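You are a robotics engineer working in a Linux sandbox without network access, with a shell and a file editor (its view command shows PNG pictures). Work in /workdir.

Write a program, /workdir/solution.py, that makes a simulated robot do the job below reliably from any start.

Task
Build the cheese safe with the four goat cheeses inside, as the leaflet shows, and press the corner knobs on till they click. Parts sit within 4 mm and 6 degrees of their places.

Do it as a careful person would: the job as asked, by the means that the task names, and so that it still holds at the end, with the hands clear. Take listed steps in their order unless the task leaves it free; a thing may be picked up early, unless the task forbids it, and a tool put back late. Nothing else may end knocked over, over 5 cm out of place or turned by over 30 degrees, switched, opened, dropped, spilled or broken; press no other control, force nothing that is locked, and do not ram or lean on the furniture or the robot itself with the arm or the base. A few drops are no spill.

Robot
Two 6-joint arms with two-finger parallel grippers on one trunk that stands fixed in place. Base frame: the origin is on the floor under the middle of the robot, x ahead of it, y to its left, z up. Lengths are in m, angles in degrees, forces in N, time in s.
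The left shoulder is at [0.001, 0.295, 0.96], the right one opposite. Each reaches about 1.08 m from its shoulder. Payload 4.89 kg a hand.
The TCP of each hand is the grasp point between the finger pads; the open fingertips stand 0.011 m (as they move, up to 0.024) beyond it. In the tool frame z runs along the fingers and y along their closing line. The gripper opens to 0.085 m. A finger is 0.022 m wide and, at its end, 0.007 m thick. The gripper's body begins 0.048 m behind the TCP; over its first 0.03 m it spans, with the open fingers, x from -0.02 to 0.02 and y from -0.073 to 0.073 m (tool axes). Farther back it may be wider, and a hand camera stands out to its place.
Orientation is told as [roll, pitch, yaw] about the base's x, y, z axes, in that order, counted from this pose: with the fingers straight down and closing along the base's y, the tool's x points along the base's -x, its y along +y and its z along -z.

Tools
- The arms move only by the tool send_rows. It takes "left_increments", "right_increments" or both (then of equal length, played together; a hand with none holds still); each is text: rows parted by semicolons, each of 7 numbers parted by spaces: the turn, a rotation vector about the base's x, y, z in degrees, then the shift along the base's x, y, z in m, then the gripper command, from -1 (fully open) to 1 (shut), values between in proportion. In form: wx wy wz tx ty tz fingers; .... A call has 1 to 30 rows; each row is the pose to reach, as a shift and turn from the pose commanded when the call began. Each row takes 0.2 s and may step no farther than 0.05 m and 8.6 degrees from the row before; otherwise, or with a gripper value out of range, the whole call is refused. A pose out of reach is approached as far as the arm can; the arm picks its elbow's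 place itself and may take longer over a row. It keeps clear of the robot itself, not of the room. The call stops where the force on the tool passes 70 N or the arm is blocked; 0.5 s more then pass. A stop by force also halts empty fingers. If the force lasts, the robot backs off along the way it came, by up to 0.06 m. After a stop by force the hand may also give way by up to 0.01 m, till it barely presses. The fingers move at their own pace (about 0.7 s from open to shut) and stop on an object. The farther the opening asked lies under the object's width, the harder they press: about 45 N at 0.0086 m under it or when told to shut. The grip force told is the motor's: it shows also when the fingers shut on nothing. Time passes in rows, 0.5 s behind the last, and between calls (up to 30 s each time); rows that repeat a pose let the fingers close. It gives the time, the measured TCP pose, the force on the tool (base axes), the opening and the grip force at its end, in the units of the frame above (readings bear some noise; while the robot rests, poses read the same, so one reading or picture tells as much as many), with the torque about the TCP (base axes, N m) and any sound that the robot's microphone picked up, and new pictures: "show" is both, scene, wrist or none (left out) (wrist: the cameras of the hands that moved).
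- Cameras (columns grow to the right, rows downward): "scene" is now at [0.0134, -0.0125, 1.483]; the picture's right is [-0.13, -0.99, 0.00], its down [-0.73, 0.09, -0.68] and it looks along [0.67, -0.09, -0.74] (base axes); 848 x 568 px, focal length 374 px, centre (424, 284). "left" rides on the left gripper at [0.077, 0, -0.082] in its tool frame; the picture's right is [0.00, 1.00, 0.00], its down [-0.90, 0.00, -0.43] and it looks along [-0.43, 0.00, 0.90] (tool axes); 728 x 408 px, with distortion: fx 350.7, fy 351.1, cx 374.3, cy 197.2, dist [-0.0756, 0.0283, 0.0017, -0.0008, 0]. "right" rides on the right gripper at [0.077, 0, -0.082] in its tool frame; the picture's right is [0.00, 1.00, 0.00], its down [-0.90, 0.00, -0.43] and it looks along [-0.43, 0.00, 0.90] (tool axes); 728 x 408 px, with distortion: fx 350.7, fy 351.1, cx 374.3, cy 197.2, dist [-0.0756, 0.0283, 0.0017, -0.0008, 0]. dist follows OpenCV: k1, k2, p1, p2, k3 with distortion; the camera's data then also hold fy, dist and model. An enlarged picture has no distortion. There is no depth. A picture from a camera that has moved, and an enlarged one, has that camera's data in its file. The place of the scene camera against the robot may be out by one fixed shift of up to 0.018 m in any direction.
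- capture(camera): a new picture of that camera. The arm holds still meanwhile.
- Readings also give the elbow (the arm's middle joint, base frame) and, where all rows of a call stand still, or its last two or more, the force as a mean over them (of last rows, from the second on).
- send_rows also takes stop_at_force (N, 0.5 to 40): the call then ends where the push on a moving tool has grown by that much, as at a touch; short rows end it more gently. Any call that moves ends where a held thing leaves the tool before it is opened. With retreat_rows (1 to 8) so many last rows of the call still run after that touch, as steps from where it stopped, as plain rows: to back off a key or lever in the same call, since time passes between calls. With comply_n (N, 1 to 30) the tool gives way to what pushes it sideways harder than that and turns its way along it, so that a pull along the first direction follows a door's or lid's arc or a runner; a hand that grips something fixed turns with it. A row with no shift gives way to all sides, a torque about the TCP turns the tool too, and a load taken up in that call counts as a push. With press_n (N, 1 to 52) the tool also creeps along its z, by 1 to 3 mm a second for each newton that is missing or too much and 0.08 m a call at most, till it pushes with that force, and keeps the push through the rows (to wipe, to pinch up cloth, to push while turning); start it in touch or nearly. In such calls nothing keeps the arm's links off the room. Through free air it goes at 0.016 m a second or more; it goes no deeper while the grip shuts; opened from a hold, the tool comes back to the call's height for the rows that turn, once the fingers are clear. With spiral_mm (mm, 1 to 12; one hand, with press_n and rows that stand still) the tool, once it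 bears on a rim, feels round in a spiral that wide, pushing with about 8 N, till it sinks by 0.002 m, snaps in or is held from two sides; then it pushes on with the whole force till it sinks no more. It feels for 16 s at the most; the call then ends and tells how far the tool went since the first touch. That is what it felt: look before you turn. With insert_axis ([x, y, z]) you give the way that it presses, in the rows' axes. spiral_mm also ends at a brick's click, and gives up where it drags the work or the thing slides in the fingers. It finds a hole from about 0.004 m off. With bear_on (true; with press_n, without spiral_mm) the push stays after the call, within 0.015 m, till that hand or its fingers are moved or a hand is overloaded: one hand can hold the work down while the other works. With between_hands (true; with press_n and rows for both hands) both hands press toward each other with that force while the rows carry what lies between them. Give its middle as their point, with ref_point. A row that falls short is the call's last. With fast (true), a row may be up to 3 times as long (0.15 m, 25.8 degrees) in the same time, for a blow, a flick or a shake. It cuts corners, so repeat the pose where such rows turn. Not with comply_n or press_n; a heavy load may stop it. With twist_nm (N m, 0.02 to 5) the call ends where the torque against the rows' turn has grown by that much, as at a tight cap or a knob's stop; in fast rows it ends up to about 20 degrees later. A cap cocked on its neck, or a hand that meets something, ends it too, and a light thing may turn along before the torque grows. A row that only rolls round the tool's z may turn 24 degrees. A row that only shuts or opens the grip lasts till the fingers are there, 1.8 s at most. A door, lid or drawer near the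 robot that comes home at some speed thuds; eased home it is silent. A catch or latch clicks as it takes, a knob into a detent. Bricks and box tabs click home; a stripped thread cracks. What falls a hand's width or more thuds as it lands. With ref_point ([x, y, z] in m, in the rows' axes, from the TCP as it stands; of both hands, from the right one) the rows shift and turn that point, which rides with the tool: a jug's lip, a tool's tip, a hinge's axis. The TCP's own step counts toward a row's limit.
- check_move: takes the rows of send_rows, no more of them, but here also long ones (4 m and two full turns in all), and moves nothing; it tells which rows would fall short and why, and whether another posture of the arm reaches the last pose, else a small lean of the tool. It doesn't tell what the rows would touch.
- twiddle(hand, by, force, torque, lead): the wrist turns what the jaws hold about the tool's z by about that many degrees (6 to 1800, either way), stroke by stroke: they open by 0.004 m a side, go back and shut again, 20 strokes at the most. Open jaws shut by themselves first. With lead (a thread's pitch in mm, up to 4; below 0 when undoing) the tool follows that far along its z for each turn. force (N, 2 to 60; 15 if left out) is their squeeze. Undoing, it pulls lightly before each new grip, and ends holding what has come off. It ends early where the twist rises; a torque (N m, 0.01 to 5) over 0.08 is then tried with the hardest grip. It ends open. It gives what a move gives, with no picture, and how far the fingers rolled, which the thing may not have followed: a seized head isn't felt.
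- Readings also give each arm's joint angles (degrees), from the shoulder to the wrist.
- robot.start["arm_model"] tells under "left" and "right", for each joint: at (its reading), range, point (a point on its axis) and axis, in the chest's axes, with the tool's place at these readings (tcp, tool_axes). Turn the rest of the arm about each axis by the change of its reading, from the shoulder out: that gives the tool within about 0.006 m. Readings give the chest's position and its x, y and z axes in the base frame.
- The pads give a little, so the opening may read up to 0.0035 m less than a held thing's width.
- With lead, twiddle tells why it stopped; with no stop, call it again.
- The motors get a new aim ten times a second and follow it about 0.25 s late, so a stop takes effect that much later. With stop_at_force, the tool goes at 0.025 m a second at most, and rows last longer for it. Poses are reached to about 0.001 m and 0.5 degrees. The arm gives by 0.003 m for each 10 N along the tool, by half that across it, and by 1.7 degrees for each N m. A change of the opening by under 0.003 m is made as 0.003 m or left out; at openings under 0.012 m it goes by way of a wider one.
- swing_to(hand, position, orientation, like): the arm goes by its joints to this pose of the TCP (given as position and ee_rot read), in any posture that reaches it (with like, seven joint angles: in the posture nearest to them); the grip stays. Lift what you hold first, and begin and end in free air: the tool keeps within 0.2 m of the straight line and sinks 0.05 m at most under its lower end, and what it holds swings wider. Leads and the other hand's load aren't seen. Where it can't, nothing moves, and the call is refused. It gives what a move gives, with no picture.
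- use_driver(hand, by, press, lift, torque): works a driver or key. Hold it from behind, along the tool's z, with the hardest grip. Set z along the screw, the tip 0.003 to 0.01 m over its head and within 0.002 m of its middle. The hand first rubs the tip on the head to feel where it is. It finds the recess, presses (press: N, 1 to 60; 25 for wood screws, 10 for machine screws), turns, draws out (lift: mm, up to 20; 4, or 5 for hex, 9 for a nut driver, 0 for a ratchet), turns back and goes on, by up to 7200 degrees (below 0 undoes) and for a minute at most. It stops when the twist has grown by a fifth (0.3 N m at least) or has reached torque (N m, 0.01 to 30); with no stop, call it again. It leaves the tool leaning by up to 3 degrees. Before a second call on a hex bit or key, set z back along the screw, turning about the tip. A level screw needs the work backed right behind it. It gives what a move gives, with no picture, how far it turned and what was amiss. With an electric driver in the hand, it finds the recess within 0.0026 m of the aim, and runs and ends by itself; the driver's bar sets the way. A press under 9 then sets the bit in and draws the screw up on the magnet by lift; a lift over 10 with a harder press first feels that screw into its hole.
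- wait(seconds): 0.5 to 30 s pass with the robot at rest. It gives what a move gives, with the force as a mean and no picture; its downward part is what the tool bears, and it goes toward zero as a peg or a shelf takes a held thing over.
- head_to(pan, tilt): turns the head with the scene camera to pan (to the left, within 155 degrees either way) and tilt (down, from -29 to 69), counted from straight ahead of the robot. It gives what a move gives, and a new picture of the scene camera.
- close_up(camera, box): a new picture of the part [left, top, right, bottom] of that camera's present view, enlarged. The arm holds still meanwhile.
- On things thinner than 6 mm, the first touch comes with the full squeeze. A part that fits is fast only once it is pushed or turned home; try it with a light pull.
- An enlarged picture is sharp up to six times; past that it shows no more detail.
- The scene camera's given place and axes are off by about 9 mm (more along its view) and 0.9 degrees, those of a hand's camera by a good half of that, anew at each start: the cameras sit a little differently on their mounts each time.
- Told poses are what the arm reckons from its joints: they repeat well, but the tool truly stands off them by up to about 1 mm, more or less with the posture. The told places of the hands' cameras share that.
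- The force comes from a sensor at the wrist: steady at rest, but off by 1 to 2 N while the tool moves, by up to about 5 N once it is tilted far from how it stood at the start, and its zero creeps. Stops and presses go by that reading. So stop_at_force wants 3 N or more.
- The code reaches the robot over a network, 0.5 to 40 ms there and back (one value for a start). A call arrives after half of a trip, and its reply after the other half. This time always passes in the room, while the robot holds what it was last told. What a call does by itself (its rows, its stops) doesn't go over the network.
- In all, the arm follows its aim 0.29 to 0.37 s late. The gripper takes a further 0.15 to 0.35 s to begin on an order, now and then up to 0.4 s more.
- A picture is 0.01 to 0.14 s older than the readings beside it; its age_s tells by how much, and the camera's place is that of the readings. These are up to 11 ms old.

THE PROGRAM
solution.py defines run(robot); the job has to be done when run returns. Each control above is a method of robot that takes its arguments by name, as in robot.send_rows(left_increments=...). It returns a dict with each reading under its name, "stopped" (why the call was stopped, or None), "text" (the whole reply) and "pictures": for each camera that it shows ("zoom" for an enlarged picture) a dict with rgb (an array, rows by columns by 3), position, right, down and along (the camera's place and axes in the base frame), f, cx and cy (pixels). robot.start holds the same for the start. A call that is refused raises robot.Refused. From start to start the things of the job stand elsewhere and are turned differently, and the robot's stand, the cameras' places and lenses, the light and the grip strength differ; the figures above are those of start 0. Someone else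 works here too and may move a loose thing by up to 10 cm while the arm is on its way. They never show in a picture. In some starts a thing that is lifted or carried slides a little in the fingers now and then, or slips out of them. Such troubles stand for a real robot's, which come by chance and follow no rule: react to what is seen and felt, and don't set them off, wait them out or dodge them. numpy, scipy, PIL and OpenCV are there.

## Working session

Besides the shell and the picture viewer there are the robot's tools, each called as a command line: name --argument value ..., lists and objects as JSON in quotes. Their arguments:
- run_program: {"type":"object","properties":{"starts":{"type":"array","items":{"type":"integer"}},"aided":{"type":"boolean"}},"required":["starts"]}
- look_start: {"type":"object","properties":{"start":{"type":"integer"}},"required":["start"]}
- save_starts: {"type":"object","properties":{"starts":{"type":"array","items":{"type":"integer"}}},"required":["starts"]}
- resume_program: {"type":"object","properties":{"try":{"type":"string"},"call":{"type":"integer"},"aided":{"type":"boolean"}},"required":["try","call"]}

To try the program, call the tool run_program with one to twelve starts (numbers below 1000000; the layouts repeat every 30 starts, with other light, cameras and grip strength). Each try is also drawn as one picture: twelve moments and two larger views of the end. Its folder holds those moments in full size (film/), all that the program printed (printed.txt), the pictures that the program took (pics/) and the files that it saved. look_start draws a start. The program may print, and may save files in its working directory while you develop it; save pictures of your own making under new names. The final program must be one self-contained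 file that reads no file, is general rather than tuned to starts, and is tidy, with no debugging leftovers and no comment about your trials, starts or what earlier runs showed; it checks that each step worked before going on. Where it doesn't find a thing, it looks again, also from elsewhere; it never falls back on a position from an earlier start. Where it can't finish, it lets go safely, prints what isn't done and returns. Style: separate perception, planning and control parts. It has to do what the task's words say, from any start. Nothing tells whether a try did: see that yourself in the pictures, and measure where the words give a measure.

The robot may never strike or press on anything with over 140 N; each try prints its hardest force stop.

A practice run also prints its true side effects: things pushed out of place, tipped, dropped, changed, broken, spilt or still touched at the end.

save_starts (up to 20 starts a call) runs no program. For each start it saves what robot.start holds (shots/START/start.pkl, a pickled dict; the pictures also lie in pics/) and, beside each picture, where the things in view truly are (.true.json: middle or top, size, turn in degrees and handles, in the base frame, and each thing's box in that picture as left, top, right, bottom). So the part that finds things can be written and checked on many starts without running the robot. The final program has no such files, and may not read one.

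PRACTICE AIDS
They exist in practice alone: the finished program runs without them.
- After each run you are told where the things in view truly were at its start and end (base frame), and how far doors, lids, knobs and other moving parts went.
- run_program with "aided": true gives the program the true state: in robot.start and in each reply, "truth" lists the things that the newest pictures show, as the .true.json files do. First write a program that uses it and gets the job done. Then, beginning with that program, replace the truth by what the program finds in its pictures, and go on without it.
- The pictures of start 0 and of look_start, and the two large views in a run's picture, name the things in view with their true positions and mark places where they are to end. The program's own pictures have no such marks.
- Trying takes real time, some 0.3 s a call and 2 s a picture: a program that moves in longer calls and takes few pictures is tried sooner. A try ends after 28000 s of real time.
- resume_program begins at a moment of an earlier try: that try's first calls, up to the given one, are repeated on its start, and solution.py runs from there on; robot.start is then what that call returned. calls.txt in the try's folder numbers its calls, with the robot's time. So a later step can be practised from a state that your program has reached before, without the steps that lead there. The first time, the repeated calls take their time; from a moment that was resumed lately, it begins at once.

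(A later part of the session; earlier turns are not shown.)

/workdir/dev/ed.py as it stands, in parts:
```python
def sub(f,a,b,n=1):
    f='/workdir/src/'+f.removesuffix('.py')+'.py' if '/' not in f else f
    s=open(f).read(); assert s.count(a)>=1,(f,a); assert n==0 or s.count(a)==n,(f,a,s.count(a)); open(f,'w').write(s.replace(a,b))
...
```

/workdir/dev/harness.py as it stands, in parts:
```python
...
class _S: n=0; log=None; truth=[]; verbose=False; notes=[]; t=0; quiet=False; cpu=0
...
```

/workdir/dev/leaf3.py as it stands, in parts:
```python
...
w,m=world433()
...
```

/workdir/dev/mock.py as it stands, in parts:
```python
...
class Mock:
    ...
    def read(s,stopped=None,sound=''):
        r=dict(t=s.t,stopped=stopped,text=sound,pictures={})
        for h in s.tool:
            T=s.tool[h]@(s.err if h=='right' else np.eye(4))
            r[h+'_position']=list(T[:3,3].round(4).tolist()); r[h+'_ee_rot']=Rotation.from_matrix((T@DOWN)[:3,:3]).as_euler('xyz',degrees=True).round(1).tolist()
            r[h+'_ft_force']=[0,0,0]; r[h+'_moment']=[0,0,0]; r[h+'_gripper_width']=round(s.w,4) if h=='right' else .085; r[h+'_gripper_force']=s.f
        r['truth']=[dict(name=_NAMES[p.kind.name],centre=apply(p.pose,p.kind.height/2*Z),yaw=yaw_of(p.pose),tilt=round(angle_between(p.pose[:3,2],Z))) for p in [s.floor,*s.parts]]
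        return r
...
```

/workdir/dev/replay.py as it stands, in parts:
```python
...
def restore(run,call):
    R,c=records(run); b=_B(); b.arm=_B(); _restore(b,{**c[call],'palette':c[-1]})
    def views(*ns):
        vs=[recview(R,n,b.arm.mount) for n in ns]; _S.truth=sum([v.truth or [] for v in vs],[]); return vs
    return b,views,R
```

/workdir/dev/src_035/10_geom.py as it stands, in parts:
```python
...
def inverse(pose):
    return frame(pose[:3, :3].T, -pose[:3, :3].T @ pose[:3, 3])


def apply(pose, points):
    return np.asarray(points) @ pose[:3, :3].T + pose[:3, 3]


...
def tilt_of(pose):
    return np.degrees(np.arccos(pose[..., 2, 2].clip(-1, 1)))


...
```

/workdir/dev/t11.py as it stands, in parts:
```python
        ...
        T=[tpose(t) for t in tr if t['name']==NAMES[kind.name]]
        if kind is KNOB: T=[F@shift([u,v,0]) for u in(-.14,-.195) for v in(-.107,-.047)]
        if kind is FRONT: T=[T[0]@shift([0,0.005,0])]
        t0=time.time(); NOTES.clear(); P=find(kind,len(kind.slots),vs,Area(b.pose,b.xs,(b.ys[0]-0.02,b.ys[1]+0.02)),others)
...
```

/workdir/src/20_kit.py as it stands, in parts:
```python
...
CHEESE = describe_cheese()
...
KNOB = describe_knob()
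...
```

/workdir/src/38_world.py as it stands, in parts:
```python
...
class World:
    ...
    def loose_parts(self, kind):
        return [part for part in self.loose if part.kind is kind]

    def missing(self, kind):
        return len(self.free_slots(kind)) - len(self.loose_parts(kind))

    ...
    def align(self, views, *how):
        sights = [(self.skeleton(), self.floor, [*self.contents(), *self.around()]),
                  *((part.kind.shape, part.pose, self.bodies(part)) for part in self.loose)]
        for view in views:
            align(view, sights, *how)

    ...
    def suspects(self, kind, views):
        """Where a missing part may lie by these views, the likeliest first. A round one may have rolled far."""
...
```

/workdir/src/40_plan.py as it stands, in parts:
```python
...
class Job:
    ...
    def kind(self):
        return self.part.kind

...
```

```bash
cd /workdir; for r in 418 428; do echo == $r; awk '/DROPPED \(.chee/{f=1} f{print} /NOT FOUND cheese/{exit}' runs/038_start$r/log.txt | grep -v "knock\|send_rows" | cut -c1-170 | head -50; done; awk '/DROPPED \(.post/{f=1} f{print} /NOT FOUND post/{exit}' runs/038_start418/log.txt | grep -v "knock\|send_rows\|facings" | cut -c1-170 | head -50
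```

```text
== 418
DROPPED ('chee', 2) at 0.22 [ 0.2148 -0.0367  0.1834]
   #53 capture
 MISHAP the cheese has slipped out of the fingers
   #55 capture
 placed cheese 0 q 0.25/177 (-0.8 2.5 0.2 mm; -0.0 0.0 0.0) err(-65.9 0.0 0.6; yaw -16.5 tilt 0)
 placed cheese 1 q 0.79/168 (0.0 0.2 -0.1 mm; -0.0 -0.0 0.0) err(0.1 0.0 0.6; yaw -16.5 tilt 0)
 placed cheese 2 q 0.29/123 (-1.0 -3.1 -0.5 mm; 0.0 -0.0 0.0) err(65.2 -0.4 0.6; yaw 0.5 tilt 0)
 placed cheese 3 q 0.93/165 (0.4 0.6 -0.1 mm; -0.0 0.0 -0.0) err(-0.8 -0.4 0.6; yaw 0.5 tilt 0)
== call 55 t 121 cpu 39 built 3
   #57 capture
   #59 capture
   #61 capture
  guesses cheese [0.4996 0.4978 0.4965]
 suspect cheese q 0.39/327 uvh [0.1701 0.3426 0.0153] tilt 82 yaw 66 err [361.   79.  -36.6] true tilt 0
 suspect cheese q 0.53/360 uvh [ 0.1457  0.2463 -0.0005] tilt 42 yaw 6 err [276.2  27.4 -52.4] true tilt 0
 suspect cheese q 0.44/363 uvh [0.1703 0.3259 0.0255] tilt 85 yaw 63 err [349.4  67.  -26.4] true tilt 0
   #63 capture
   #65 capture
   #67 capture
  guesses cheese [0.5443 0.5281 0.5057]
 suspect cheese q 0.29/639 uvh [0.1561 0.2586 0.0026] tilt 6 yaw -92 err [292.2  28.9 -49.3] true tilt 0
 suspect cheese q 0.21/681 uvh [0.1537 0.247  0.0006] tilt 3 yaw 19 err [282.3  22.3 -51.3] true tilt 0
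 suspect cheese q 0.43/507 uvh [0.0259 0.3291 0.0469] tilt 42 yaw 136 err [248.6 170.4  -5. ] true tilt 0
   #69 capture
   #71 capture
   #73 capture
  guesses cheese [0.5736 0.5535 0.548 ]
 suspect cheese q 0.23/621 uvh [ 0.1613  0.2643 -0.0024] tilt 2 yaw 83 err [299.9  29.3 -54.3] true tilt 0
 suspect cheese q 0.25/624 uvh [ 0.1535  0.2796 -0.0048] tilt 1 yaw 45 err [305.   45.7 -56.7] true tilt 0
 suspect cheese q 0.31/633 uvh [0.1542 0.2539 0.0048] tilt 7 yaw -164 err [287.5  26.9 -47.1] true tilt 0
   #75 capture
   #77 capture
   #79 capture
  guesses cheese [0.5854 0.566 ]
 suspect cheese q 0.29/483 uvh [ 0.1624  0.2632 -0.0014] tilt 5 yaw 88 err [299.9  27.8 -53.3] true tilt 0
 suspect cheese q 0.25/564 uvh [-0.011   0.3451 -0.0012] tilt 4 yaw -20 err [233.5 207.6 -53.1] true tilt 0
   #81 capture
   #83 capture
  guesses cheese [0.5881 0.5658]
 suspect cheese q 0.25/381 uvh [ 0.1608  0.264  -0.0022] tilt 4 yaw 84 err [299.3  29.5 -54.1] true tilt 0
 suspect cheese q 0.33/699 uvh [0.0105 0.2546 0.0048] tilt 7 yaw 15 err [185.4 128.  -47.1] true tilt 0
NOT FOUND cheese [([0.815, -0.214, 0.794], 0), ([0.815, -0.307, 0.794], 0), ([0.965, -0.519, 0.753], 0), ([1.02, -0.608, 0.753], 0)]
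== 428
DROPPED ('chee', 3) at 0.11 [ 0.2182 -0.1051  0.0596]
   #82 capture
 MISHAP the cheese has slipped out of the fingers
   #84 capture
 placed cheese 0 q 0.26/174 (-0.4 2.3 0.1 mm; -0.0 0.0 0.0) err(0.2 -64.6 1.3; yaw -16.9 tilt 0)
 placed cheese 1 q 0.82/168 (0.6 -0.1 -0.0 mm; -0.0 -0.0 0.0) err(-0.5 1.5 1.3; yaw -15.9 tilt 0)
 placed cheese 2 q 0.95/120 (0.7 0.2 -0.2 mm; -0.0 0.0 0.0) err(-0.9 1.1 1.4; yaw 0.1 tilt 0)
 placed cheese 3 q 0.91/162 (0.0 0.0 -0.2 mm; -0.0 0.0 0.0) err(0.2 1.4 1.3; yaw -16.9 tilt 0)
== call 84 t 173 cpu 53 built 4
   #86 capture
   #88 capture
   #90 capture
  guesses cheese [0.4865 0.4817 0.4701]
 suspect cheese q 0.37/369 uvh [0.224  0.2736 0.0521] tilt 84 yaw 122 err [305.9  31.8   0.8] true tilt 0
 suspect cheese q 0.34/366 uvh [0.2274 0.2803 0.0677] tilt 91 yaw 89 err [313.1  34.   16.4] true tilt 0
 suspect cheese q 0.41/348 uvh [0.0886 0.2737 0.0371] tilt 80 yaw 80 err [211.7 129.  -14.2] true tilt 0
   #92 capture
   #94 capture
   #96 capture
  guesses cheese [0.519  0.5177 0.5156]
 suspect cheese q 0.23/810 uvh [0.073  0.2345 0.0715] tilt 65 yaw -157 err [172.7 113.   20.1] true tilt 0
 suspect cheese q 0.28/771 uvh [0.0657 0.2613 0.0557] tilt 112 yaw -167 err [186.9 136.9   4.3] true tilt 0
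 suspect cheese q 0.26/768 uvh [0.0805 0.2533 0.0018] tilt 1 yaw 118 err [191.4 120.7 -49.6] true tilt 0
   #98 capture
   #100 capture
   #102 capture
  guesses cheese [0.5409 0.5374 0.5371]
 suspect cheese q 0.20/534 uvh [0.0323 0.329  0.0003] tilt 3 yaw 156 err [212.2 208.  -51.1] true tilt 0
 suspect cheese q 0.46/639 uvh [0.0557 0.2763 0.0418] tilt 85 yaw -118 err [190.7 154.5  -9.6] true tilt 0
 suspect cheese q 0.14/597 uvh [0.0427 0.3091 0.001 ] tilt 4 yaw 128 err [205.1 186.7 -50.3] true tilt 0
   #104 capture
   #106 capture
 fallen cheese rough 0.46 q 0.48 [189. 195.] moved (2.5 0.1 -0.4 mm; 0.7 -2.0 0.0) uvh [0.0551 0.2759 0.0438] tilt 87 yaw -110 err [190.  154.6  -7.6] true tilt 0
   #108 capture
   #110 capture
   #112 capture
  guesses cheese [0.5502 0.5477]
 suspect cheese q 0.21/447 uvh [0.0291 0.3488 0.0092] tilt 141 yaw -139 err [224.2 224.  -42.1] true tilt 0
 suspect cheese q 0.28/570 uvh [0.0692 0.2526 0.    ] tilt 3 yaw -118 err [183.  128.3 -51.3] true tilt 0
   #114 capture
   #116 capture
  guesses cheese [0.5547 0.5473]
 suspect cheese q 0.27/633 uvh [ 0.0692  0.2537 -0.0014] tilt 5 yaw -98 err [183.8 129.1 -52.8] true tilt 0
 suspect cheese q 0.25/654 uvh [0.066  0.2441 0.0104] tilt 3 yaw 22 err [174.7 124.7 -41. ] true tilt 0
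NOT FOUND cheese [([0.817, -0.223, 0.794], 0), ([0.816, -0.317, 0.794], 0), ([0.864, -0.271, 0.794], 0), ([0.954, -0.562, 0.753], 0)]
DROPPED ('post', 1) at 0.17 [0.0315 0.03   0.1213]
   #140 capture
 MISHAP the post has slipped out of the fingers
   #142 capture
 placed post 0 q 0.21/291 (-0.6 -1.1 0.1 mm; 0.1 -0.0 0.3) err(-79.8 -97.0 21.7; yaw 33.6 tilt 74)
 placed post 1 q 0.93/486 (0.3 -0.4 -0.1 mm; -0.0 -0.1 0.1) err(-0.1 -0.5 0.9; yaw -0.4 tilt 0)
 placed post 2 q 0.07/645 (-0.2 -1.1 0.2 mm; 0.1 -0.0 0.1) err(-70.2 -53.0 21.7; yaw -146.4 tilt 74)
 placed post 3 q 0.08/651 (-1.4 -3.0 0.4 mm; 0.1 -0.1 -0.3) err(-53.0 -79.8 21.7; yaw -56.4 tilt 74)
== call 142 t 262 cpu 76 built 5
   #144 capture
   #146 capture
   #148 capture
  guesses post [0.4356 0.4311 0.4214]
 suspect post q 0.57/183 uvh [0.5126 0.033  0.0292] tilt 66 yaw -69 err [ 271.3 -170.4  -48.7] true tilt 0
 suspect post q 0.31/162 uvh [0.5188 0.0401 0.029 ] tilt 115 yaw -35 err [ 280.8 -169.7  -48.9] true tilt 0
 suspect post q 0.52/183 uvh [0.5309 0.0422 0.0201] tilt 73 yaw -45 err [ 290.9 -176.6  -57.8] true tilt 0
   #150 capture
   #152 capture
 fallen post rough 0.24 q 0.23 [432. 420.] moved (-0.7 6.5 41.3 mm; 5.0 6.0 177.8) uvh [0.4853 0.0132 0.0556] tilt 63 yaw 113 err [ 238.  -165.5  -22.3] true tilt 0
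   #154 capture
   #156 capture
 fallen post rough 0.39 q 0.39 [504. 384.] moved (2.7 3.1 -12.4 mm; -2.9 -1.1 -2.5) uvh [0.5424 0.0507 0.0223] tilt 70 yaw -47 err [ 305.  -178.6  -55.6] true tilt 0
   #158 capture
   #160 capture
   #162 capture
  guesses post [0.5812 0.5746 0.5696]
 suspect post q 0.33/309 uvh [0.5341 0.0383 0.0236] tilt 65 yaw -62 err [ 290.5 -181.7  -54.3] true tilt 0
 suspect post q 0.28/327 uvh [0.5125 0.0329 0.0268] tilt 65 yaw 150 err [ 271.3 -170.4  -51.1] true tilt 0
 suspect post q 0.29/423 uvh [0.5509 0.0663 0.0079] tilt 74 yaw -51 err [ 322.1 -173.4  -70. ] true tilt 0
   #164 capture
   #166 capture
   #168 capture
  guesses post [0.673  0.6487 0.6448]
 suspect post q 0.67/681 uvh [0.5388 0.0514 0.0743] tilt 1 yaw -82 err [ 303.  -175.5   -3.6] true tilt 0
 suspect post q 0.33/564 uvh [0.5586 0.0575 0.0107] tilt 104 yaw -29 err [ 321.4 -185.   -67.2] true tilt 0
 suspect post q 0.20/381 uvh [0.5147 0.0389 0.034 ] tilt 64 yaw -64 err [ 277.  -167.7  -43.9] true tilt 0
   #170 capture
   #172 capture
 fallen post rough 0.46 q 0.47 [522. 519.] moved (5.9 5.8 62.1 mm; 0.9 -0.0 90.1) uvh [0.5454 0.0466 0.1365] tilt 0 yaw 8 err [ 304.3 -183.6   58.6] true tilt 0
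   #174 capture
   #176 capture
   #178 capture
  guesses post [0.5322 0.5182 0.5141]
 suspect post q 0.41/978 uvh [ 0.193  -0.1695  0.0073] tilt 7 yaw -92 err [-98.6 -91.6 -70.6] true tilt 0
 suspect post q 0.14/942 uvh [ 0.1695 -0.1697 -0.0126] tilt 1 yaw -91 err [ -76.6 -113.3  -90.5] true tilt 0
 suspect post q 0.17/777 uvh [ 0.2141 -0.1667 -0.0042] tilt 175 yaw 1 err [ -81.6 -104.4  -82.1] true tilt 0
   #180 capture
   #182 capture
  guesses post [0.5271 0.5269 0.5114]
 suspect post q 0.58/390 uvh [ 0.1373 -0.1709 -0.0103] tilt 95 yaw -68 err [ -22.5 -112.7  -99.2] true tilt 0
```

```bash
cd /workdir; ls; ls src dev; diff -r src dev/src_035
```

```text
dev
pics
runs
shots
solution.py
src
start0
view
dev:
a1.py
a2.py
a3.py
a4.py
a5.py
a6.py
a7.py
aligned.pkl
b1.py
b2.py
b3.py
b4.py
b5.py
b6.py
base.py
build.py
c1.py
c10.py
c11.py
c12.py
c13.py
c2.py
c3.py
c4.py
c5.py
c6.py
c7.py
c8.py
c9.py
chain.py
cover.py
data.py
draw.py
drops.py
e1.py
e2.py
e3.py
e4.py
e5.py
ed.py
events.py
f1.py
f2.py
f3.py
facing.py
fall.py
final_027.py
final_035.py
finalpics.py
harness.py
heldset.py
k433.py
kin.py
leaf.pkl
leaf.py
leaf2.py
leaf3.py
leaf4.py
leaf5.py
lg.sh
lib.py
lib0.py
lint.py
mk.sh
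mock.py
mont.py
mount0.pkl
mounts.pkl
p1.py
p2.py
patch_survey.py
replay.py
rig.py
s1.py
shifted.py
shovetest.py
show.sh
slides.py
src_012
src_013
src_018
src_020
src_022
src_024
src_025
src_026
src_027
src_030
src_032
src_035
summ.py
summ.txt
sv1.py
sv2.py
sv3.py
sv4.py
t1.py
t10.py
t11.py
t12.py
t13.py
t14.py
t15.py
t2.py
t3.py
t4.py
t5.py
t6.py
t7.py
t8.py
t9.py
tools.py
tough.py
w433.pkl
x_hand.py
x_pinch.py
x_scoop.py

src:
00_head.py
10_geom.py
20_kit.py
30_view.py
35_find.py
36_stray.py
38_world.py
40_plan.py
42_rescue.py
50_arm.py
60_build.py
diff -r src/20_kit.py dev/src_035/20_kit.py
61c61
< YELLOWER, GREYER, WHITER = (0, 0.1, 0), (0, -0.1, 0), (0, -0.3, 0)
---
> YELLOWER, GREYER = (0, 0.1, 0), (0, -0.1, 0)
65d64
< BOARD_THICKNESS = 0.012
186,192d184
< def describe_leaflet():
<     """It leans back from its foot, which runs along x. Its body is somewhat wider and steeper."""
<     foot = box((-0.21, 0.21), (0, 0.05), (0, 0.01))
<     wedge = Solid([(x, y, z) for x in (-0.23, 0.23) for y, z in ((0.005, -0.01), (0.125, 0.26), (0.2, 0.26), (0.2, 0))])
<     return Kind("leaflet", Shape([foot]), Shape([wedge]), ((foot, -BOARD_THICKNESS, WHITER),), symmetry=360)
< 
< 
205d196
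< LEAFLET = describe_leaflet()
diff -r src/35_find.py dev/src_035/35_find.py
99,101c99,100
< def gaps_from(bodies, points):
<     """How far each point is from the nearest of the bodies."""
<     return np.min([shape.gap(apply(inverse(pose), points)) for shape, pose in bodies], axis=0)
---
> def taken(point, bodies):
>     return any(shape.gap(apply(inverse(pose), point)) < 0.009 for shape, pose in bodies)
119c118
<     guesses = (pose for _, pose in spot(kind, views, area, 300) if gaps_from(others, kind.body.middle(pose)) >= 0.009)
---
>     guesses = (guess for _, guess in spot(kind, views, area, 300) if not taken(kind.body.middle(guess), others))
183,190d181
< 
< 
< def find_leaflet(views, board):
<     """The pose of the leaflet, which stands behind the board and faces it."""
<     area, yaws = Area(board.pose @ shift(board.ys[1] * Y), (-0.3, 0.3), (0.02, 0.12), 0.005), np.arange(-16, 17, 2)
<     scores = contrasts(LEAFLET, views, area, yaws)
<     best, *cell = np.unravel_index(scores.argmax(), scores.shape)
<     return frame(board.pose[:3, :3], area.grid()[tuple(cell)]) @ turn(yaws[best] * Z)
diff -r src/36_stray.py dev/src_035/36_stray.py
66,67c66,67
<     def guesses(self, count, supports):
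<         """Up to count rough poses in which the part fills good cells near the supports, the best first."""
---
>     def guesses(self, count):
>         """Up to count rough poses in which the part fills the best cells, each at another place, the best first."""
71,72c71
<         seeds = np.argwhere(sharp > 0.12)
<         seeds = seeds[gaps_from(supports, apply(self.origin, seeds * self.pitch)) < 2 * shape.radius]
---
>         seeds = np.argwhere(sharp > max(0.12, 0.4 * sharp.max())) * self.pitch
75,76d73
<         values = sharp[tuple(seeds.T)]
<         seeds = seeds[values > 0.4 * values.max()] * self.pitch
diff -r src/38_world.py dev/src_035/38_world.py
22,23c22,23
<     STRAY = 0.12   # how far around its last place a thing is looked for
<     BEHIND = 0.18  # and how far behind the board, if it can roll
---
>     BOARD_THICKNESS = 0.012
>     STRAY = 0.12  # how far around its last place a thing is looked for
39c39
<         table, slab = block(1.5, 1.5, -0.1, -BOARD_THICKNESS), box(board.xs, board.ys, (-0.1, 0))
---
>         table, slab = block(1.5, 1.5, -0.1, -self.BOARD_THICKNESS), box(board.xs, board.ys, (-0.1, 0))
41d40
<         self.leaflet = self.backdrop = board.pose @ shift(board.ys[1] * Y)
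44,46c43,47
<     def background(self):
<         """The leaflet, and the room behind the board, which is kept out of until a part has fallen there."""
<         return [(LEAFLET.body, self.leaflet), (self.BACKDROP, self.backdrop)]
---
>     def leaflet(self):
>         """The body that the leaflet stands in: all behind the board, or behind a part that has fallen there."""
>         backs = [apply(inverse(self.board.pose) @ part.pose, part.kind.body.corners)[:, 1].max() + 0.01
>                  for part in self.loose if part.views]
>         return self.BACKDROP, self.board.pose @ shift(max([self.board.ys[1], *backs]) * Y)
96,97c97,98
<         return [("board", Shape([box(board.xs, board.ys, (-BOARD_THICKNESS, 0))]), board.pose),
<                 ("table", Shape([box(table.xs, table.ys, (-0.03, -BOARD_THICKNESS))]), board.pose),
---
>         return [("board", Shape([box(board.xs, board.ys, (-self.BOARD_THICKNESS, 0))]), board.pose),
>                 ("table", Shape([box(table.xs, table.ys, (-0.03, -self.BOARD_THICKNESS))]), board.pose),
120c121
<         """Where a missing part may lie by these views, the likeliest first. A round one may have rolled far."""
---
>         """Where a missing part may lie by these views, the likeliest first."""
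122,123d122
<         if not kind.symmetry:
<             area.ys[1] = self.board.ys[1] + self.BEHIND
128c127
<                 for guess in volume.guesses(3, [self.ground, *self.bodies()])]
---
>                 for guess in volume.guesses(3)]
140,143d138
<     def floats(self, part):
<         """Whether a part rests on nothing, as one that is printed on the leaflet does."""
<         return gaps_from([self.ground, *self.bodies(part)], apply(part.pose, part.kind.body.skin)).min() > 0.008
< 
167,171c162
<         if not fit.convincing or not self.has_room(kind, part.pose, part):
<             return 0
<         if apply(inverse(self.backdrop) @ part.pose, kind.body.corners)[:, 1].max() > -0.01:
<             self.backdrop = self.board.pose @ shift((self.board.ys[1] + self.BEHIND + 0.03) * Y)
<         return fit.witnesses(40)
---
>         return fit.witnesses(40) if fit.convincing and self.has_room(kind, part.pose, part) else 0
diff -r src/40_plan.py dev/src_035/40_plan.py
212c212
<         return Obstacles([world.ground, *world.background, *world.bodies(held), *others, *extra])
---
>         return Obstacles([world.ground, world.leaflet, *world.bodies(held), *others, *extra])
diff -r src/42_rescue.py dev/src_035/42_rescue.py
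105c105
<         ground, bodies = Obstacles([world.ground]), Obstacles([*world.background, *world.bodies(part), *world.helper])
---
>         ground, bodies = Obstacles([world.ground]), Obstacles([world.leaflet, *world.bodies(part), *world.helper])
147c147
<         bodies = Obstacles([*world.background, *world.bodies(job.part)])
---
>         bodies = Obstacles([world.leaflet, *world.bodies(job.part)])
235c235
<         bodies = Obstacles([*self.world.background, *self.world.bodies(part)])
---
>         bodies = Obstacles([self.world.leaflet, *self.world.bodies(part)])
266c266
<         bodies, area = Obstacles([*self.world.background, *self.world.bodies(part)]), box(board.xs, board.ys, (-1, 1))
---
>         bodies, area = Obstacles([self.world.leaflet, *self.world.bodies(part)]), box(board.xs, board.ys, (-1, 1))
diff -r src/60_build.py dev/src_035/60_build.py
79c79
<         """Finds the board, the leaflet, the safe's floor and all the parts, and learns their colours."""
---
>         """Finds the board, the safe's floor and all the parts, and learns their colours."""
85d84
<         world.leaflet = find_leaflet(views, world.board)
111c110
<                 if not self.inspect(part, origin) or world.floats(part):
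---
>                 if not self.inspect(part, origin):
```

```bash
cd /workdir; cp dev/final_035.py solution.py; sed -n 15,200p src/38_world.py; sed -n 1,100p src/36_stray.py; sed -n 70,150p src/60_build.py
```

```text
    pieces = [POST.shape.moved(POST.slots[slot]) for slot in posts]
    return sum(pieces + [ROOF.shape.moved(ROOF.slots[0])] * roofed, FLOOR.shape)


class World:
    """What is known of the table: the board, the safe so far, and the parts that are still loose."""

    STRAY = 0.12   # how far around its last place a thing is looked for
    BEHIND = 0.18  # and how far behind the board, if it can roll
    BACKDROP = Shape([Solid([(x, y, z) for x in (-0.6, 0.6)
                             for y, z in ((0, 0), (0.05, 0.28), (0.3, 0.28), (0.3, 0))])])

    def __init__(self, board):
        self.set_board(board)
        self.built = []     # (kind, slot) of each part in the safe
        self.proud = set()  # the slots whose knobs may not be pressed home
        self.loose = []
        self.stands = []    # a Part for each stand, of the kind that it is for
        self.helper = []    # the bodies of the other arm while it holds a part
        self.palette = None
        self.last_seen = board.pose  # the pose of the part that was lost last

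    def set_board(self, board):
        """Takes the table as endless."""
        table, slab = block(1.5, 1.5, -0.1, -BOARD_THICKNESS), box(board.xs, board.ys, (-0.1, 0))
        self.board, self.floor, self.ground = board, board.pose.copy(), (Shape([table, slab]), board.pose)
        self.leaflet = self.backdrop = board.pose @ shift(board.ys[1] * Y)

    @property
    def background(self):
        """The leaflet, and the room behind the board, which is kept out of until a part has fallen there."""
        return [(LEAFLET.body, self.leaflet), (self.BACKDROP, self.backdrop)]

    def free_slots(self, kind):
        return [slot for slot in range(len(kind.slots)) if (kind, slot) not in self.built]

    def loose_parts(self, kind):
        return [part for part in self.loose if part.kind is kind]

    def missing(self, kind):
        return len(self.free_slots(kind)) - len(self.loose_parts(kind))

    def lose(self, part, under=None):
        """Counts a part as missing, since it was at its place or fell from under a pose."""
        self.loose = [other for other in self.loose if other is not part]
        self.last_seen = part.pose if under is None else at_height(under, self.board.pose)

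    def unknown(self):
        """The room over the board in which a missing part may stand, as a list of bodies."""
        heights = [kind.height for kind in LEAFLET_STEPS if self.missing(kind)]
        room = self.board.widened(0.1, 0)
        return [(Shape([box(room.xs, room.ys, (0, max(heights)))]), room.pose)] if heights else []

    def skeleton(self):
        return skeleton(tuple(sorted(slot for kind, slot in self.built if kind is POST)), (ROOF, 0) in self.built)

    def contents(self):
        """The bodies in the safe that don't belong to its skeleton."""
        return [(kind.body, self.floor @ kind.slots[slot]) for kind, slot in self.built
                if kind not in (POST, ROOF)]

    def around(self, without=None):
        """The bodies around the safe, save for one part and the stand that it is in."""
        stands = [stand for stand in self.stands if without is None or not self.stands_in(without, stand)]
        return ([(part.kind.body, part.pose) for part in self.loose if part is not without]
                + [(stand.kind.stand, stand.pose) for stand in stands])

    @staticmethod
    def stands_in(part, stand):
        return part.kind is stand.kind and distance(part.pose, stand.pose) < 0.02 and tilt_of(part.pose) < 10

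    def bodies(self, without=None):
        """All bodies on the board, save for a loose part or a (kind, slot) in the safe."""
        built = [(kind.body, self.floor @ kind.slots[slot]) for kind, slot in self.built if (kind, slot) != without]
        return [(FLOOR.body, self.floor), *built, *self.around(without if isinstance(without, Part) else None)]

    def scenery(self):
        """All that the cameras are known to show, as (sort, shape, pose)."""
        board, table = self.board, self.board.widened(0.13, 0.012)
        parts = [Part(FLOOR, self.floor), *self.loose,
                 *(Part(kind, self.floor @ kind.slots[slot]) for kind, slot in self.built)]
        return [("board", Shape([box(board.xs, board.ys, (-BOARD_THICKNESS, 0))]), board.pose),
                ("table", Shape([box(table.xs, table.ys, (-0.03, -BOARD_THICKNESS))]), board.pose),
                *(("stand", stand.kind.stand, stand.pose) for stand in self.stands),
                *(("gauze", part.kind.gauze, part.pose) for part in parts if part.kind.gauze),
                *((part.kind, part.kind.shape, part.pose) for part in parts)]

    def align(self, views, *how):
        sights = [(self.skeleton(), self.floor, [*self.contents(), *self.around()]),
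                  *((part.kind.shape, part.pose, self.bodies(part)) for part in self.loose)]
        for view in views:
            align(view, sights, *how)

    def find(self, kind, count, views, area, witnesses, without=None):
        others = [(shape, pose) for shape, pose in self.bodies(without) if shape is not kind.stand]
        return find(kind, count, views, area, others, witnesses)

    def search(self, kind, views):
        """Adds the parts of a kind that are still missing and stand on the board."""
        for fit in self.find(kind, self.missing(kind), views, self.board.widened(0.1, 0.05), 2):
            self.loose.append(Part(kind, fit.pose))
            if kind.stand:
                self.stands.append(Part(kind, fit.pose))

    def suspects(self, kind, views):
        """Where a missing part may lie by these views, the likeliest first. A round one may have rolled far."""
        area = self.board.widened(0.16, 0.07, pitch=0.004)
        if not kind.symmetry:
            area.ys[1] = self.board.ys[1] + self.BEHIND
        if kind not in self.palette.chances:
            return [Part(kind, fit.pose) for fit in self.find(kind, 1, views, area, 1)]
        volume = Volume(kind, views, self.scenery(), self.palette, area, (-0.014, 0.22))
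        fits = [measure_stray(kind, guess, views[-6:], self.bodies(), self.ground, self.last_seen)
                for guess in volume.guesses(3, [self.ground, *self.bodies()])]
        note("suspects", fits, kind, self)
        fits.sort(key=lambda fit: -fit.quality)
        return [Part(kind, fit.pose) for fit in fits if fit.quality > 0.45 and self.has_room(kind, fit.pose)]

    def has_room(self, kind, pose, without=None):
        """Whether a part at this pose is neither sunk in something nor the double of a known one."""
        bodies = self.bodies(without)
        doubles = (shape is kind.body and np.linalg.norm(shape.middle(other) - shape.middle(pose)) < 0.01
                   for shape, other in bodies)
        return not any(doubles) and not overlaps(kind, pose, [self.ground, *bodies], 0.006)

    def floats(self, part):
        """Whether a part rests on nothing, as one that is printed on the leaflet does."""
        return gaps_from([self.ground, *self.bodies(part)], apply(part.pose, part.kind.body.skin)).min() > 0.008

    def notice_knocks(self, kind, views):
        """Follows the parts that a falling one has pushed askew in their stands; of its kind, they may be gone."""
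        for part in [part for part in self.loose if part.kind.stand and not part.views]:
            others = self.bodies(part)
            fit = measure_freely(part.kind, part.pose, views, others, 0.003)
            if fit.quality < 0.7:
                askew = (part.pose @ turn(4 * axis) for axis in circle(1, 0, sides=8))
                fit = max([fit, *(measure_freely(part.kind, pose, views, others, 0.003) for pose in askew)],
                          key=lambda fit: fit.quality)
            note("knock", part.kind.name, fit.quality, fit.length, tilt_of(fit.pose))
            if fit.witnesses(150) >= 2 and fit.quality > 0.75 and 2 < tilt_of(fit.pose) < 10:
                part.pose = fit.pose
            elif part.kind is kind and fit.length > 1000 and fit.quality < 0.45:
                self.loose.remove(part)

    def measure_fallen(self, part, views, origin):
        """Fits a fallen part in these views and its earlier ones; returns how many of these bear it out."""
        kind, others = part.kind, [*self.bodies(part), *self.helper]
        part.views = (*(view for view in part.views if view not in views), *views)[-4:]
        rough = measure_stray(kind, part.pose, part.views, others, self.ground, origin)
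        fit = measure_freely(kind, rough.pose, views, others, 0.001)
        note("fallen", part, rough, fit, self)
        part.pose = settled(kind, fit.pose, part.pose)
        if not fit.convincing or not self.has_room(kind, part.pose, part):
            return 0
        if apply(inverse(self.backdrop) @ part.pose, kind.body.corners)[:, 1].max() > -0.01:
            self.backdrop = self.board.pose @ shift((self.board.ys[1] + self.BEHIND + 0.03) * Y)
        return fit.witnesses(40)

    def find_near(self, part, views):
        area = Area(part.pose, (-self.STRAY, self.STRAY), (-self.STRAY, self.STRAY))
        return self.find(part.kind, 1, views, area, 1, part)

    def measure_loose(self, part, view):
        """Fits a loose part anew and tells whether it is there. If it isn't, it counts as missing."""
        found = self.measure_fallen(part, [view], part.pose) if part.views else self.measure_standing(part, view)
        if not found:
            self.lose(part)
        return found

    def measure_standing(self, part, view):
        """Fits a part that stands, also round about in case it was moved, and tells whether it is there.

        One view doesn't tell which way a post faces, so a post is taken only as it was known to stand.
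        """
        if part.kind is POST:
            fit = measure(POST, part.pose, [view], self.bodies(part), 0.002)
        else:
            fit = measure_surely(part.kind, part.pose, [view], self.bodies(part))
            if fit.quality < max(0.8, part.kind.clear):
                fit = max([fit, *self.find_near(part, [view])], key=lambda fit: fit.quality)
        note("loose", part.kind.name, fit, part.pose)
        turned_round = part.kind is FRONT and turn_between(part.pose, fit.pose) > 60
        if not fit.convincing or fit.quality < part.kind.clear or turned_round:
            return False
        part.pose = fit.pose
        return True

class Palette:
    """The tones in which each sort of thing shows, learnt from views of known scenery.

    Scenery is a list of (sort, shape, pose); what lies outside it is of the sort None.
    """

    LOW, PITCH, BINS = (2.4, -0.7, -1.3), (0.1, 0.04, 0.04), (34, 55, 50)

    def __init__(self, views, scenery):
        counts = collections.defaultdict(lambda: np.zeros(self.BINS, np.float32))
        for view in views:
            cells = self.cells(view)
            for sort, mask in self.masks(view, scenery)[0].items():
                inside = cv2.erode(mask, np.ones((3, 3))) * view.uncovered > 0
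                np.add.at(counts[sort].reshape(-1), cells[inside], 1)
        self.chances = {sort: ndimage.gaussian_filter(count, (2, 1, 1)).ravel() / max(count.sum(), 1)
                        for sort, count in counts.items()}

    def cells(self, view):
        indices = np.moveaxis((view.tones - self.LOW) / self.PITCH, -1, 0).astype(int)
        return np.ravel_multi_index(indices, self.BINS, mode="clip")

    @staticmethod
    def masks(view, scenery):
        """Where the view shows each sort of thing, and how far ahead."""
        things, depths = view.render([body for _, *body in scenery])
        sorts = [sort for sort, *_ in scenery] + [None]
        return {sort: np.array([other == sort for other in sorts], np.uint8)[things] for sort in set(sorts)}, depths

    def evidence(self, kind, view, scenery):
        """For each pixel, from -1 to 1, how much better a part of this kind explains it than the scenery does."""
        cells, (masks, depths) = self.cells(view), self.masks(view, scenery)
        expected = np.max([self.chances[sort][cells] * cv2.dilate(mask, np.ones((5, 5)))
                           for sort, mask in masks.items() if sort in self.chances], axis=0)
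        odds = (self.chances[kind][cells] + 1e-5) / (expected + 1e-5)
        return np.tanh(np.log(odds) / 2) * view.uncovered, depths * view.uncovered.clip(1e-6)


class Volume:
    """For each cell of the room over an area, how much the views speak for a stray part of a kind there."""

    def __init__(self, kind, views, scenery, palette, area, heights):
        self.kind, self.pitch = kind, area.pitch
        self.origin = area.pose @ shift((area.xs[0], area.ys[0], heights[0]))
        layers = np.arange(*heights, area.pitch)
        total = np.zeros((len(layers), *area.grid().shape[:2]), np.float32)
        count = np.ones_like(total)
        for view in views:
            maps = np.float32(np.dstack(palette.evidence(kind, view, scenery)).clip(max=9))
            for index, height in enumerate(layers):
                grid = area.grid(height)
                evidence, depth = np.moveaxis(view.sample(maps, grid), -1, 0)
                shown = (grid - view.pose[:3, 3]) @ view.pose[:3, 2] < depth * (depth > 0.01)
                total[index] += shown * np.where(evidence < 0, 1.5 * evidence, evidence)
                count[index] += shown
        self.cells = (total / count).T

    def scores(self, cells, rotations, middles):
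        """The mean of the cells that the part fills in each pose, given in the volume's own frame."""
        points = rotations.as_matrix() @ (self.kind.shape.core - self.kind.shape.centre).T + middles[..., None]
        indices = np.moveaxis(points / self.pitch + 0.5, 1, 0).astype(int)
        inside = ((indices >= 0) & (indices < np.reshape(cells.shape, (3, 1, 1)))).all(axis=0)
        return np.where(inside, cells.ravel()[np.ravel_multi_index(indices, cells.shape, mode="clip")], -1).mean(axis=1)

    def guesses(self, count, supports):
        """Up to count rough poses in which the part fills good cells near the supports, the best first."""
        shape, generator = self.kind.shape, np.random.default_rng(0)
        sharp = ndimage.gaussian_filter(self.cells, 0.6)
        blurred = ndimage.gaussian_filter(ndimage.maximum_filter(sharp, 3), 1)
        seeds = np.argwhere(sharp > 0.12)
        seeds = seeds[gaps_from(supports, apply(self.origin, seeds * self.pitch)) < 2 * shape.radius]
        if not len(seeds):
            return []
        values = sharp[tuple(seeds.T)]
        seeds = seeds[values > 0.4 * values.max()] * self.pitch
        rotations = Rotation.random(60000, generator)
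        middles = (generator.choice(seeds, len(rotations))
                   - rotations.apply(generator.choice(shape.core, len(rotations)) - shape.centre))
        best = np.argsort(-self.scores(blurred, rotations, middles))[:400]
        rotations, middles = rotations[best], middles[best]
        for cells, stride in ((blurred, 0.008), (blurred, 0.004), (sharp, 0.003), (sharp, 0.0015)):
            scores = self.scores(cells, rotations, middles)
            for _ in range(50):
                nudges = generator.normal(0, stride, (2, *middles.shape))
                nudges *= generator.random(nudges.shape) < 0.5
                turned, moved = rotations * Rotation.from_rotvec(nudges[0] / shape.radius), middles + nudges[1]
                new = self.scores(cells, turned, moved)
                better = new > scores
                rotations[better], middles[better], scores[better] = turned[better], moved[better], new[better]
        chosen = []
        for index in np.argsort(-scores):
            if scores[index] > 0.08 and all(np.linalg.norm(middles[index] - middles[other]) > 0.02 for other in chosen):
                chosen.append(index)
        note("guesses", self.kind.name, scores[chosen[:count]])
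        return [self.origin @ frame(rotations[index].as_matrix(), middles[index]) @ shift(-shape.centre)
                for index in chosen[:count]]


def settled(kind, pose, earlier):
            if floor is not None:
                fit = calibrate(FLOOR.shape, floor, views)
                self.arm.mount = views[0].mount
                note("mount", self.arm.mount, fit)
                if fit.convincing:
                    return levelled(fit.pose)
        raise Mishap("the safe's floor couldn't be measured from near by")

    def survey(self):
        """Finds the board, the leaflet, the safe's floor and all the parts, and learns their colours."""
        rough = self.find_work()
        self.world = world = World(rough)
        self.planner = Rescue(Kinematics(self.robot.start, "right"), Kinematics(self.robot.start, "left"), world)
        views = [self.overlook(*station) for station in self.STATIONS]
        world.set_board(find_board(views, self.calibrate(views)))
        world.leaflet = find_leaflet(views, world.board)
        for station in (*self.MORE_STATIONS, None):
            for kind in self.SEARCH_ORDER:
                if kind in (ROOF, POST):
                    world.align(views)
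                world.search(kind, views)
            if world.read_label(views) and not world.unknown() or station is None:
                break
            views.append(self.overlook(*station))
        world.palette = Palette(views, world.scenery())
        self.calibrate_head(rough.pose)
        note("surveyed", world)

    def look_for(self, kind):
        """Looks for the missing parts of a kind: first where one was last seen, then all over the board."""
        world, origin = self.world, self.world.last_seen
        along = apply(inverse(world.board.pose), origin[:3, 3])[0]
        stations = sorted(self.STATIONS + self.MORE_STATIONS, key=lambda station: abs(station[0] - along))
        stations = [(along, heading, 10) for heading in (160, 90, 20)] + stations
        views = []
        for first in range(0, len(stations), 3):
            views += [self.overlook(*station) for station in stations[first:first + 3]]
            world.align(views[first:])
            world.notice_knocks(kind, views[first:])
            for part in world.suspects(kind, views):
                world.loose.append(part)
                if not self.inspect(part, origin) or world.floats(part):
                    world.loose.remove(part)
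                elif not world.missing(kind):
                    return

    def inspect(self, part, origin):
        """Measures a part that may lie any way up from two sides; tells whether it is there."""
        height, views = 0.1 + 1.2 * part.kind.shape.radius, []
        for headings in ((10, 110), (60, 160)):
            views += [self.look_at(part.middle, heading, 15, height) for heading in headings]
            witnesses = self.world.measure_fallen(part, views, origin)
            if witnesses != 1:
                break
        return witnesses > 1

    def review(self, kind):
        """Looks from above at where the safe stands, and at which parts of this kind are in it."""
        for heading in (60, 120, 15):
            along = apply(inverse(self.world.board.pose), self.world.floor[:3, 3])[0]
            views = [self.overlook(along, heading, 0)]
            fit = self.world.measure_safe(views)
            if fit.convincing:
                self.world.take_stock(kind, fit.pose, views)
                return
        raise Mishap("the safe isn't to be found")


class Builder(Scout):
    """Carries out the leaflet's steps, and checks each."""

    PARKED = shift((0.35, 0.55, 1.2)) @ DOWN
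    # For each new look at a part that hasn't gone in: where around its place it is tried.
    PROBES = (((0, 0),), ((0, 0), (1.5, 0), (-1.5, 0), (0, 1.5), (0, -1.5)),
              ((0, 0), (1.7, 1.7), (-1.7, -1.7), (1.7, -1.7), (-1.7, 1.7), (3, 0), (-3, 0), (0, 3), (0, -3)),
              ((0, 0),))
    PATIENCE = 3  # how often the same mishap may recur with one kind of part

    def __init__(self, robot):
        super().__init__(robot)
        self.helper = Arm(robot, "left")
```

```bash
cd /workdir; cat dev/leaf3.py; cat dev/replay.py; nproc
```

```text
exec(open('/workdir/dev/k433.py').read())
_S.verbose=False
w,m=world433()
w.leaflet=find_leaflet([V(n,m) for n in (4,7,9,11,14,16,18)],w.board)
B=inverse(w.board.pose)
start=pickle.load(open(sorted(glob.glob('/workdir/shots/*/start.pkl'))[0],'rb'))
P=Rescue(Kinematics(start,'right'),Kinematics(start,'left'),w)
if 1:
  for group in ((231,233,235),(288,290,292),(309,311,314),(387,389,391)):
    w2,_=world433(); w2.leaflet=w.leaflet
    if group[0]>280: w2.built.append((KNOB,0)); w2.loose=[p for p in w2.loose if apply(B,p.middle)[1]<-0.08]
    if group[0]>380: w2.built.append((KNOB,1)); w2.loose=[]
    vs=[V(n,m) for n in group]; w2.align(vs); t=time.time()
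    print(group,[(apply(B,p.middle).round(3),w2.floats(p)) for p in w2.suspects(KNOB,vs)],time.time()-t)
true=w.leaflet@shift((-0.01,-0.008,-0.012))
rng=np.random.default_rng(0)
base=w.backdrop.copy(); L=w.leaflet.copy()
spots=[(true,(x,-0.0075,0.01)) for x in (-0.15,-0.05,0.05,0.15)]+[(w.board.pose,(u,v,-0.002)) for u,v in ((-0.2,0.3),(-0.25,0.35),(-0.35,0.33),(0.33,0.28),(-0.18,0.33))]
for F,p in spots:
    res=[]
    for a in (0,45,90,135,180,225,270,315):
        pose=shift(apply(F,p))@turn((yaw_of(F)+a)*Z)@turn(90*Y)@shift(-KNOB.shape.centre)
        part=Part(KNOB,pose,views=(1,)); w.loose.append(part)
        w.backdrop=base@shift(max(apply(inverse(base)@pose,KNOB.body.corners)[:,1].max()+0.01,0)*Y)
        r=''
        for leaf in (base@shift(0.3*Y),L):
            w.leaflet=leaf
            r+='c' if P.catch(part,part.pose) else 'r' if P.removal(part) else '-'
        res.append(r); w.loose.remove(part)
    print(apply(B,apply(F,p)).round(3),res)
exec(open('/workdir/dev/data.py').read())
_h=open('/workdir/dev/harness.py').read(); exec(_h[:_h.index('class _Recorder')]); _S.verbose=True
class _B: pass
def restore(run,call):
    R,c=records(run); b=_B(); b.arm=_B(); _restore(b,{**c[call],'palette':c[-1]})
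    def views(*ns):
        vs=[recview(R,n,b.arm.mount) for n in ns]; _S.truth=sum([v.truth or [] for v in vs],[]); return vs
    return b,views,R
2
```

```bash
cd /workdir; export OMP_NUM_THREADS=1 OPENBLAS_NUM_THREADS=1
python - <<'E'
exec(open('/workdir/dev/ed.py').read())
sub('38_world.py','        if not kind.symmetry:\n            area.ys[1]','        if kind is KNOB:\n            area.ys[1]')
sub('38_world.py','A round one may have rolled far.','A knob may have rolled far.')
sub('38_world.py','# and how far behind the board, if it can roll','# how far behind the board a knob is looked for')
E
grep -n "BEHIND\|is KNOB" src/38_world.py
cat > dev/leaf6.py <<'E'
exec(open('/workdir/dev/replay.py').read())
_S.verbose=False
for run,call,ns in (('038_start418',55,(57,59,61)),('038_start428',84,(86,88,90))):
    b,views,R=restore(run,call); vs=views(*ns); w=b.world; w.align(vs); B=inverse(w.board.pose)
    print(run,w.missing(CHEESE),[(apply(B,p.middle).round(3),round(tilt_of(p.pose))) for p in w.suspects(CHEESE,vs)])
    print('  loose',[apply(B,p.middle).round(3) for p in w.loose_parts(CHEESE)])
    print('  true',sorted({tuple(apply(B,np.array(t.get('middle',t.get('top')))).round(3)) for t in _S.truth if 'chees' in t['name'] and 'safe' not in t['name']}))
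E
(timeout 200 python dev/leaf6.py > /tmp/l6.txt 2>&1 &) ; sed -n '1,/^true=/p' dev/leaf3.py | head -n -1 > /tmp/leaf3a.py; timeout 200 python /tmp/leaf3a.py; sleep 3; cat /tmp/l6.txt
```

```text
23:    BEHIND = 0.18  # how far behind the board a knob is looked for
122:        if kind is KNOB:
123:            area.ys[1] = self.board.ys[1] + self.BEHIND
170:            self.backdrop = self.board.pose @ shift((self.board.ys[1] + self.BEHIND + 0.03) * Y)
239:            if kind is KNOB and (vector[2] > 0.002 or not filled) and fit.convincing:
(231, 233, 235) [(array([-0.212,  0.256, -0.004]), np.False_), (array([-0.044,  0.267,  0.022]), np.True_)] 4.179319620132446
(288, 290, 292) [(array([-0.212,  0.256, -0.004]), np.False_)] 2.7754669189453125
(309, 311, 314) [(array([-0.039,  0.266, -0.   ]), np.False_)] 2.5190935134887695
(387, 389, 391) [(array([-0.212,  0.255, -0.003]), np.False_), (array([-0.039,  0.268,  0.022]), np.True_)] 5.274596929550171
038_start418 1 []
  loose [array([ 0.39 , -0.105,  0.011])]
Traceback (most recent call last):
  File "/workdir/dev/leaf6.py", line 7, in <module>
    print('  true',sorted({tuple(apply(B,np.array(t.get('middle',t.get('top')))).round(3)) for t in _S.truth if 'chees' in t['name'] and 'safe' not in t['name']}))
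                                 ~~~~~^^^^^^^^^^^^^^^^^^^^^^^^^^^^^^^^^^^^^^^^^^
  File "<string>", line 64, in apply
ValueError: matmul: Input operand 0 does not have enough dimensions (has 0, gufunc core with signature (n?,k),(k,m?)->(n?,m?) requires 1)
```

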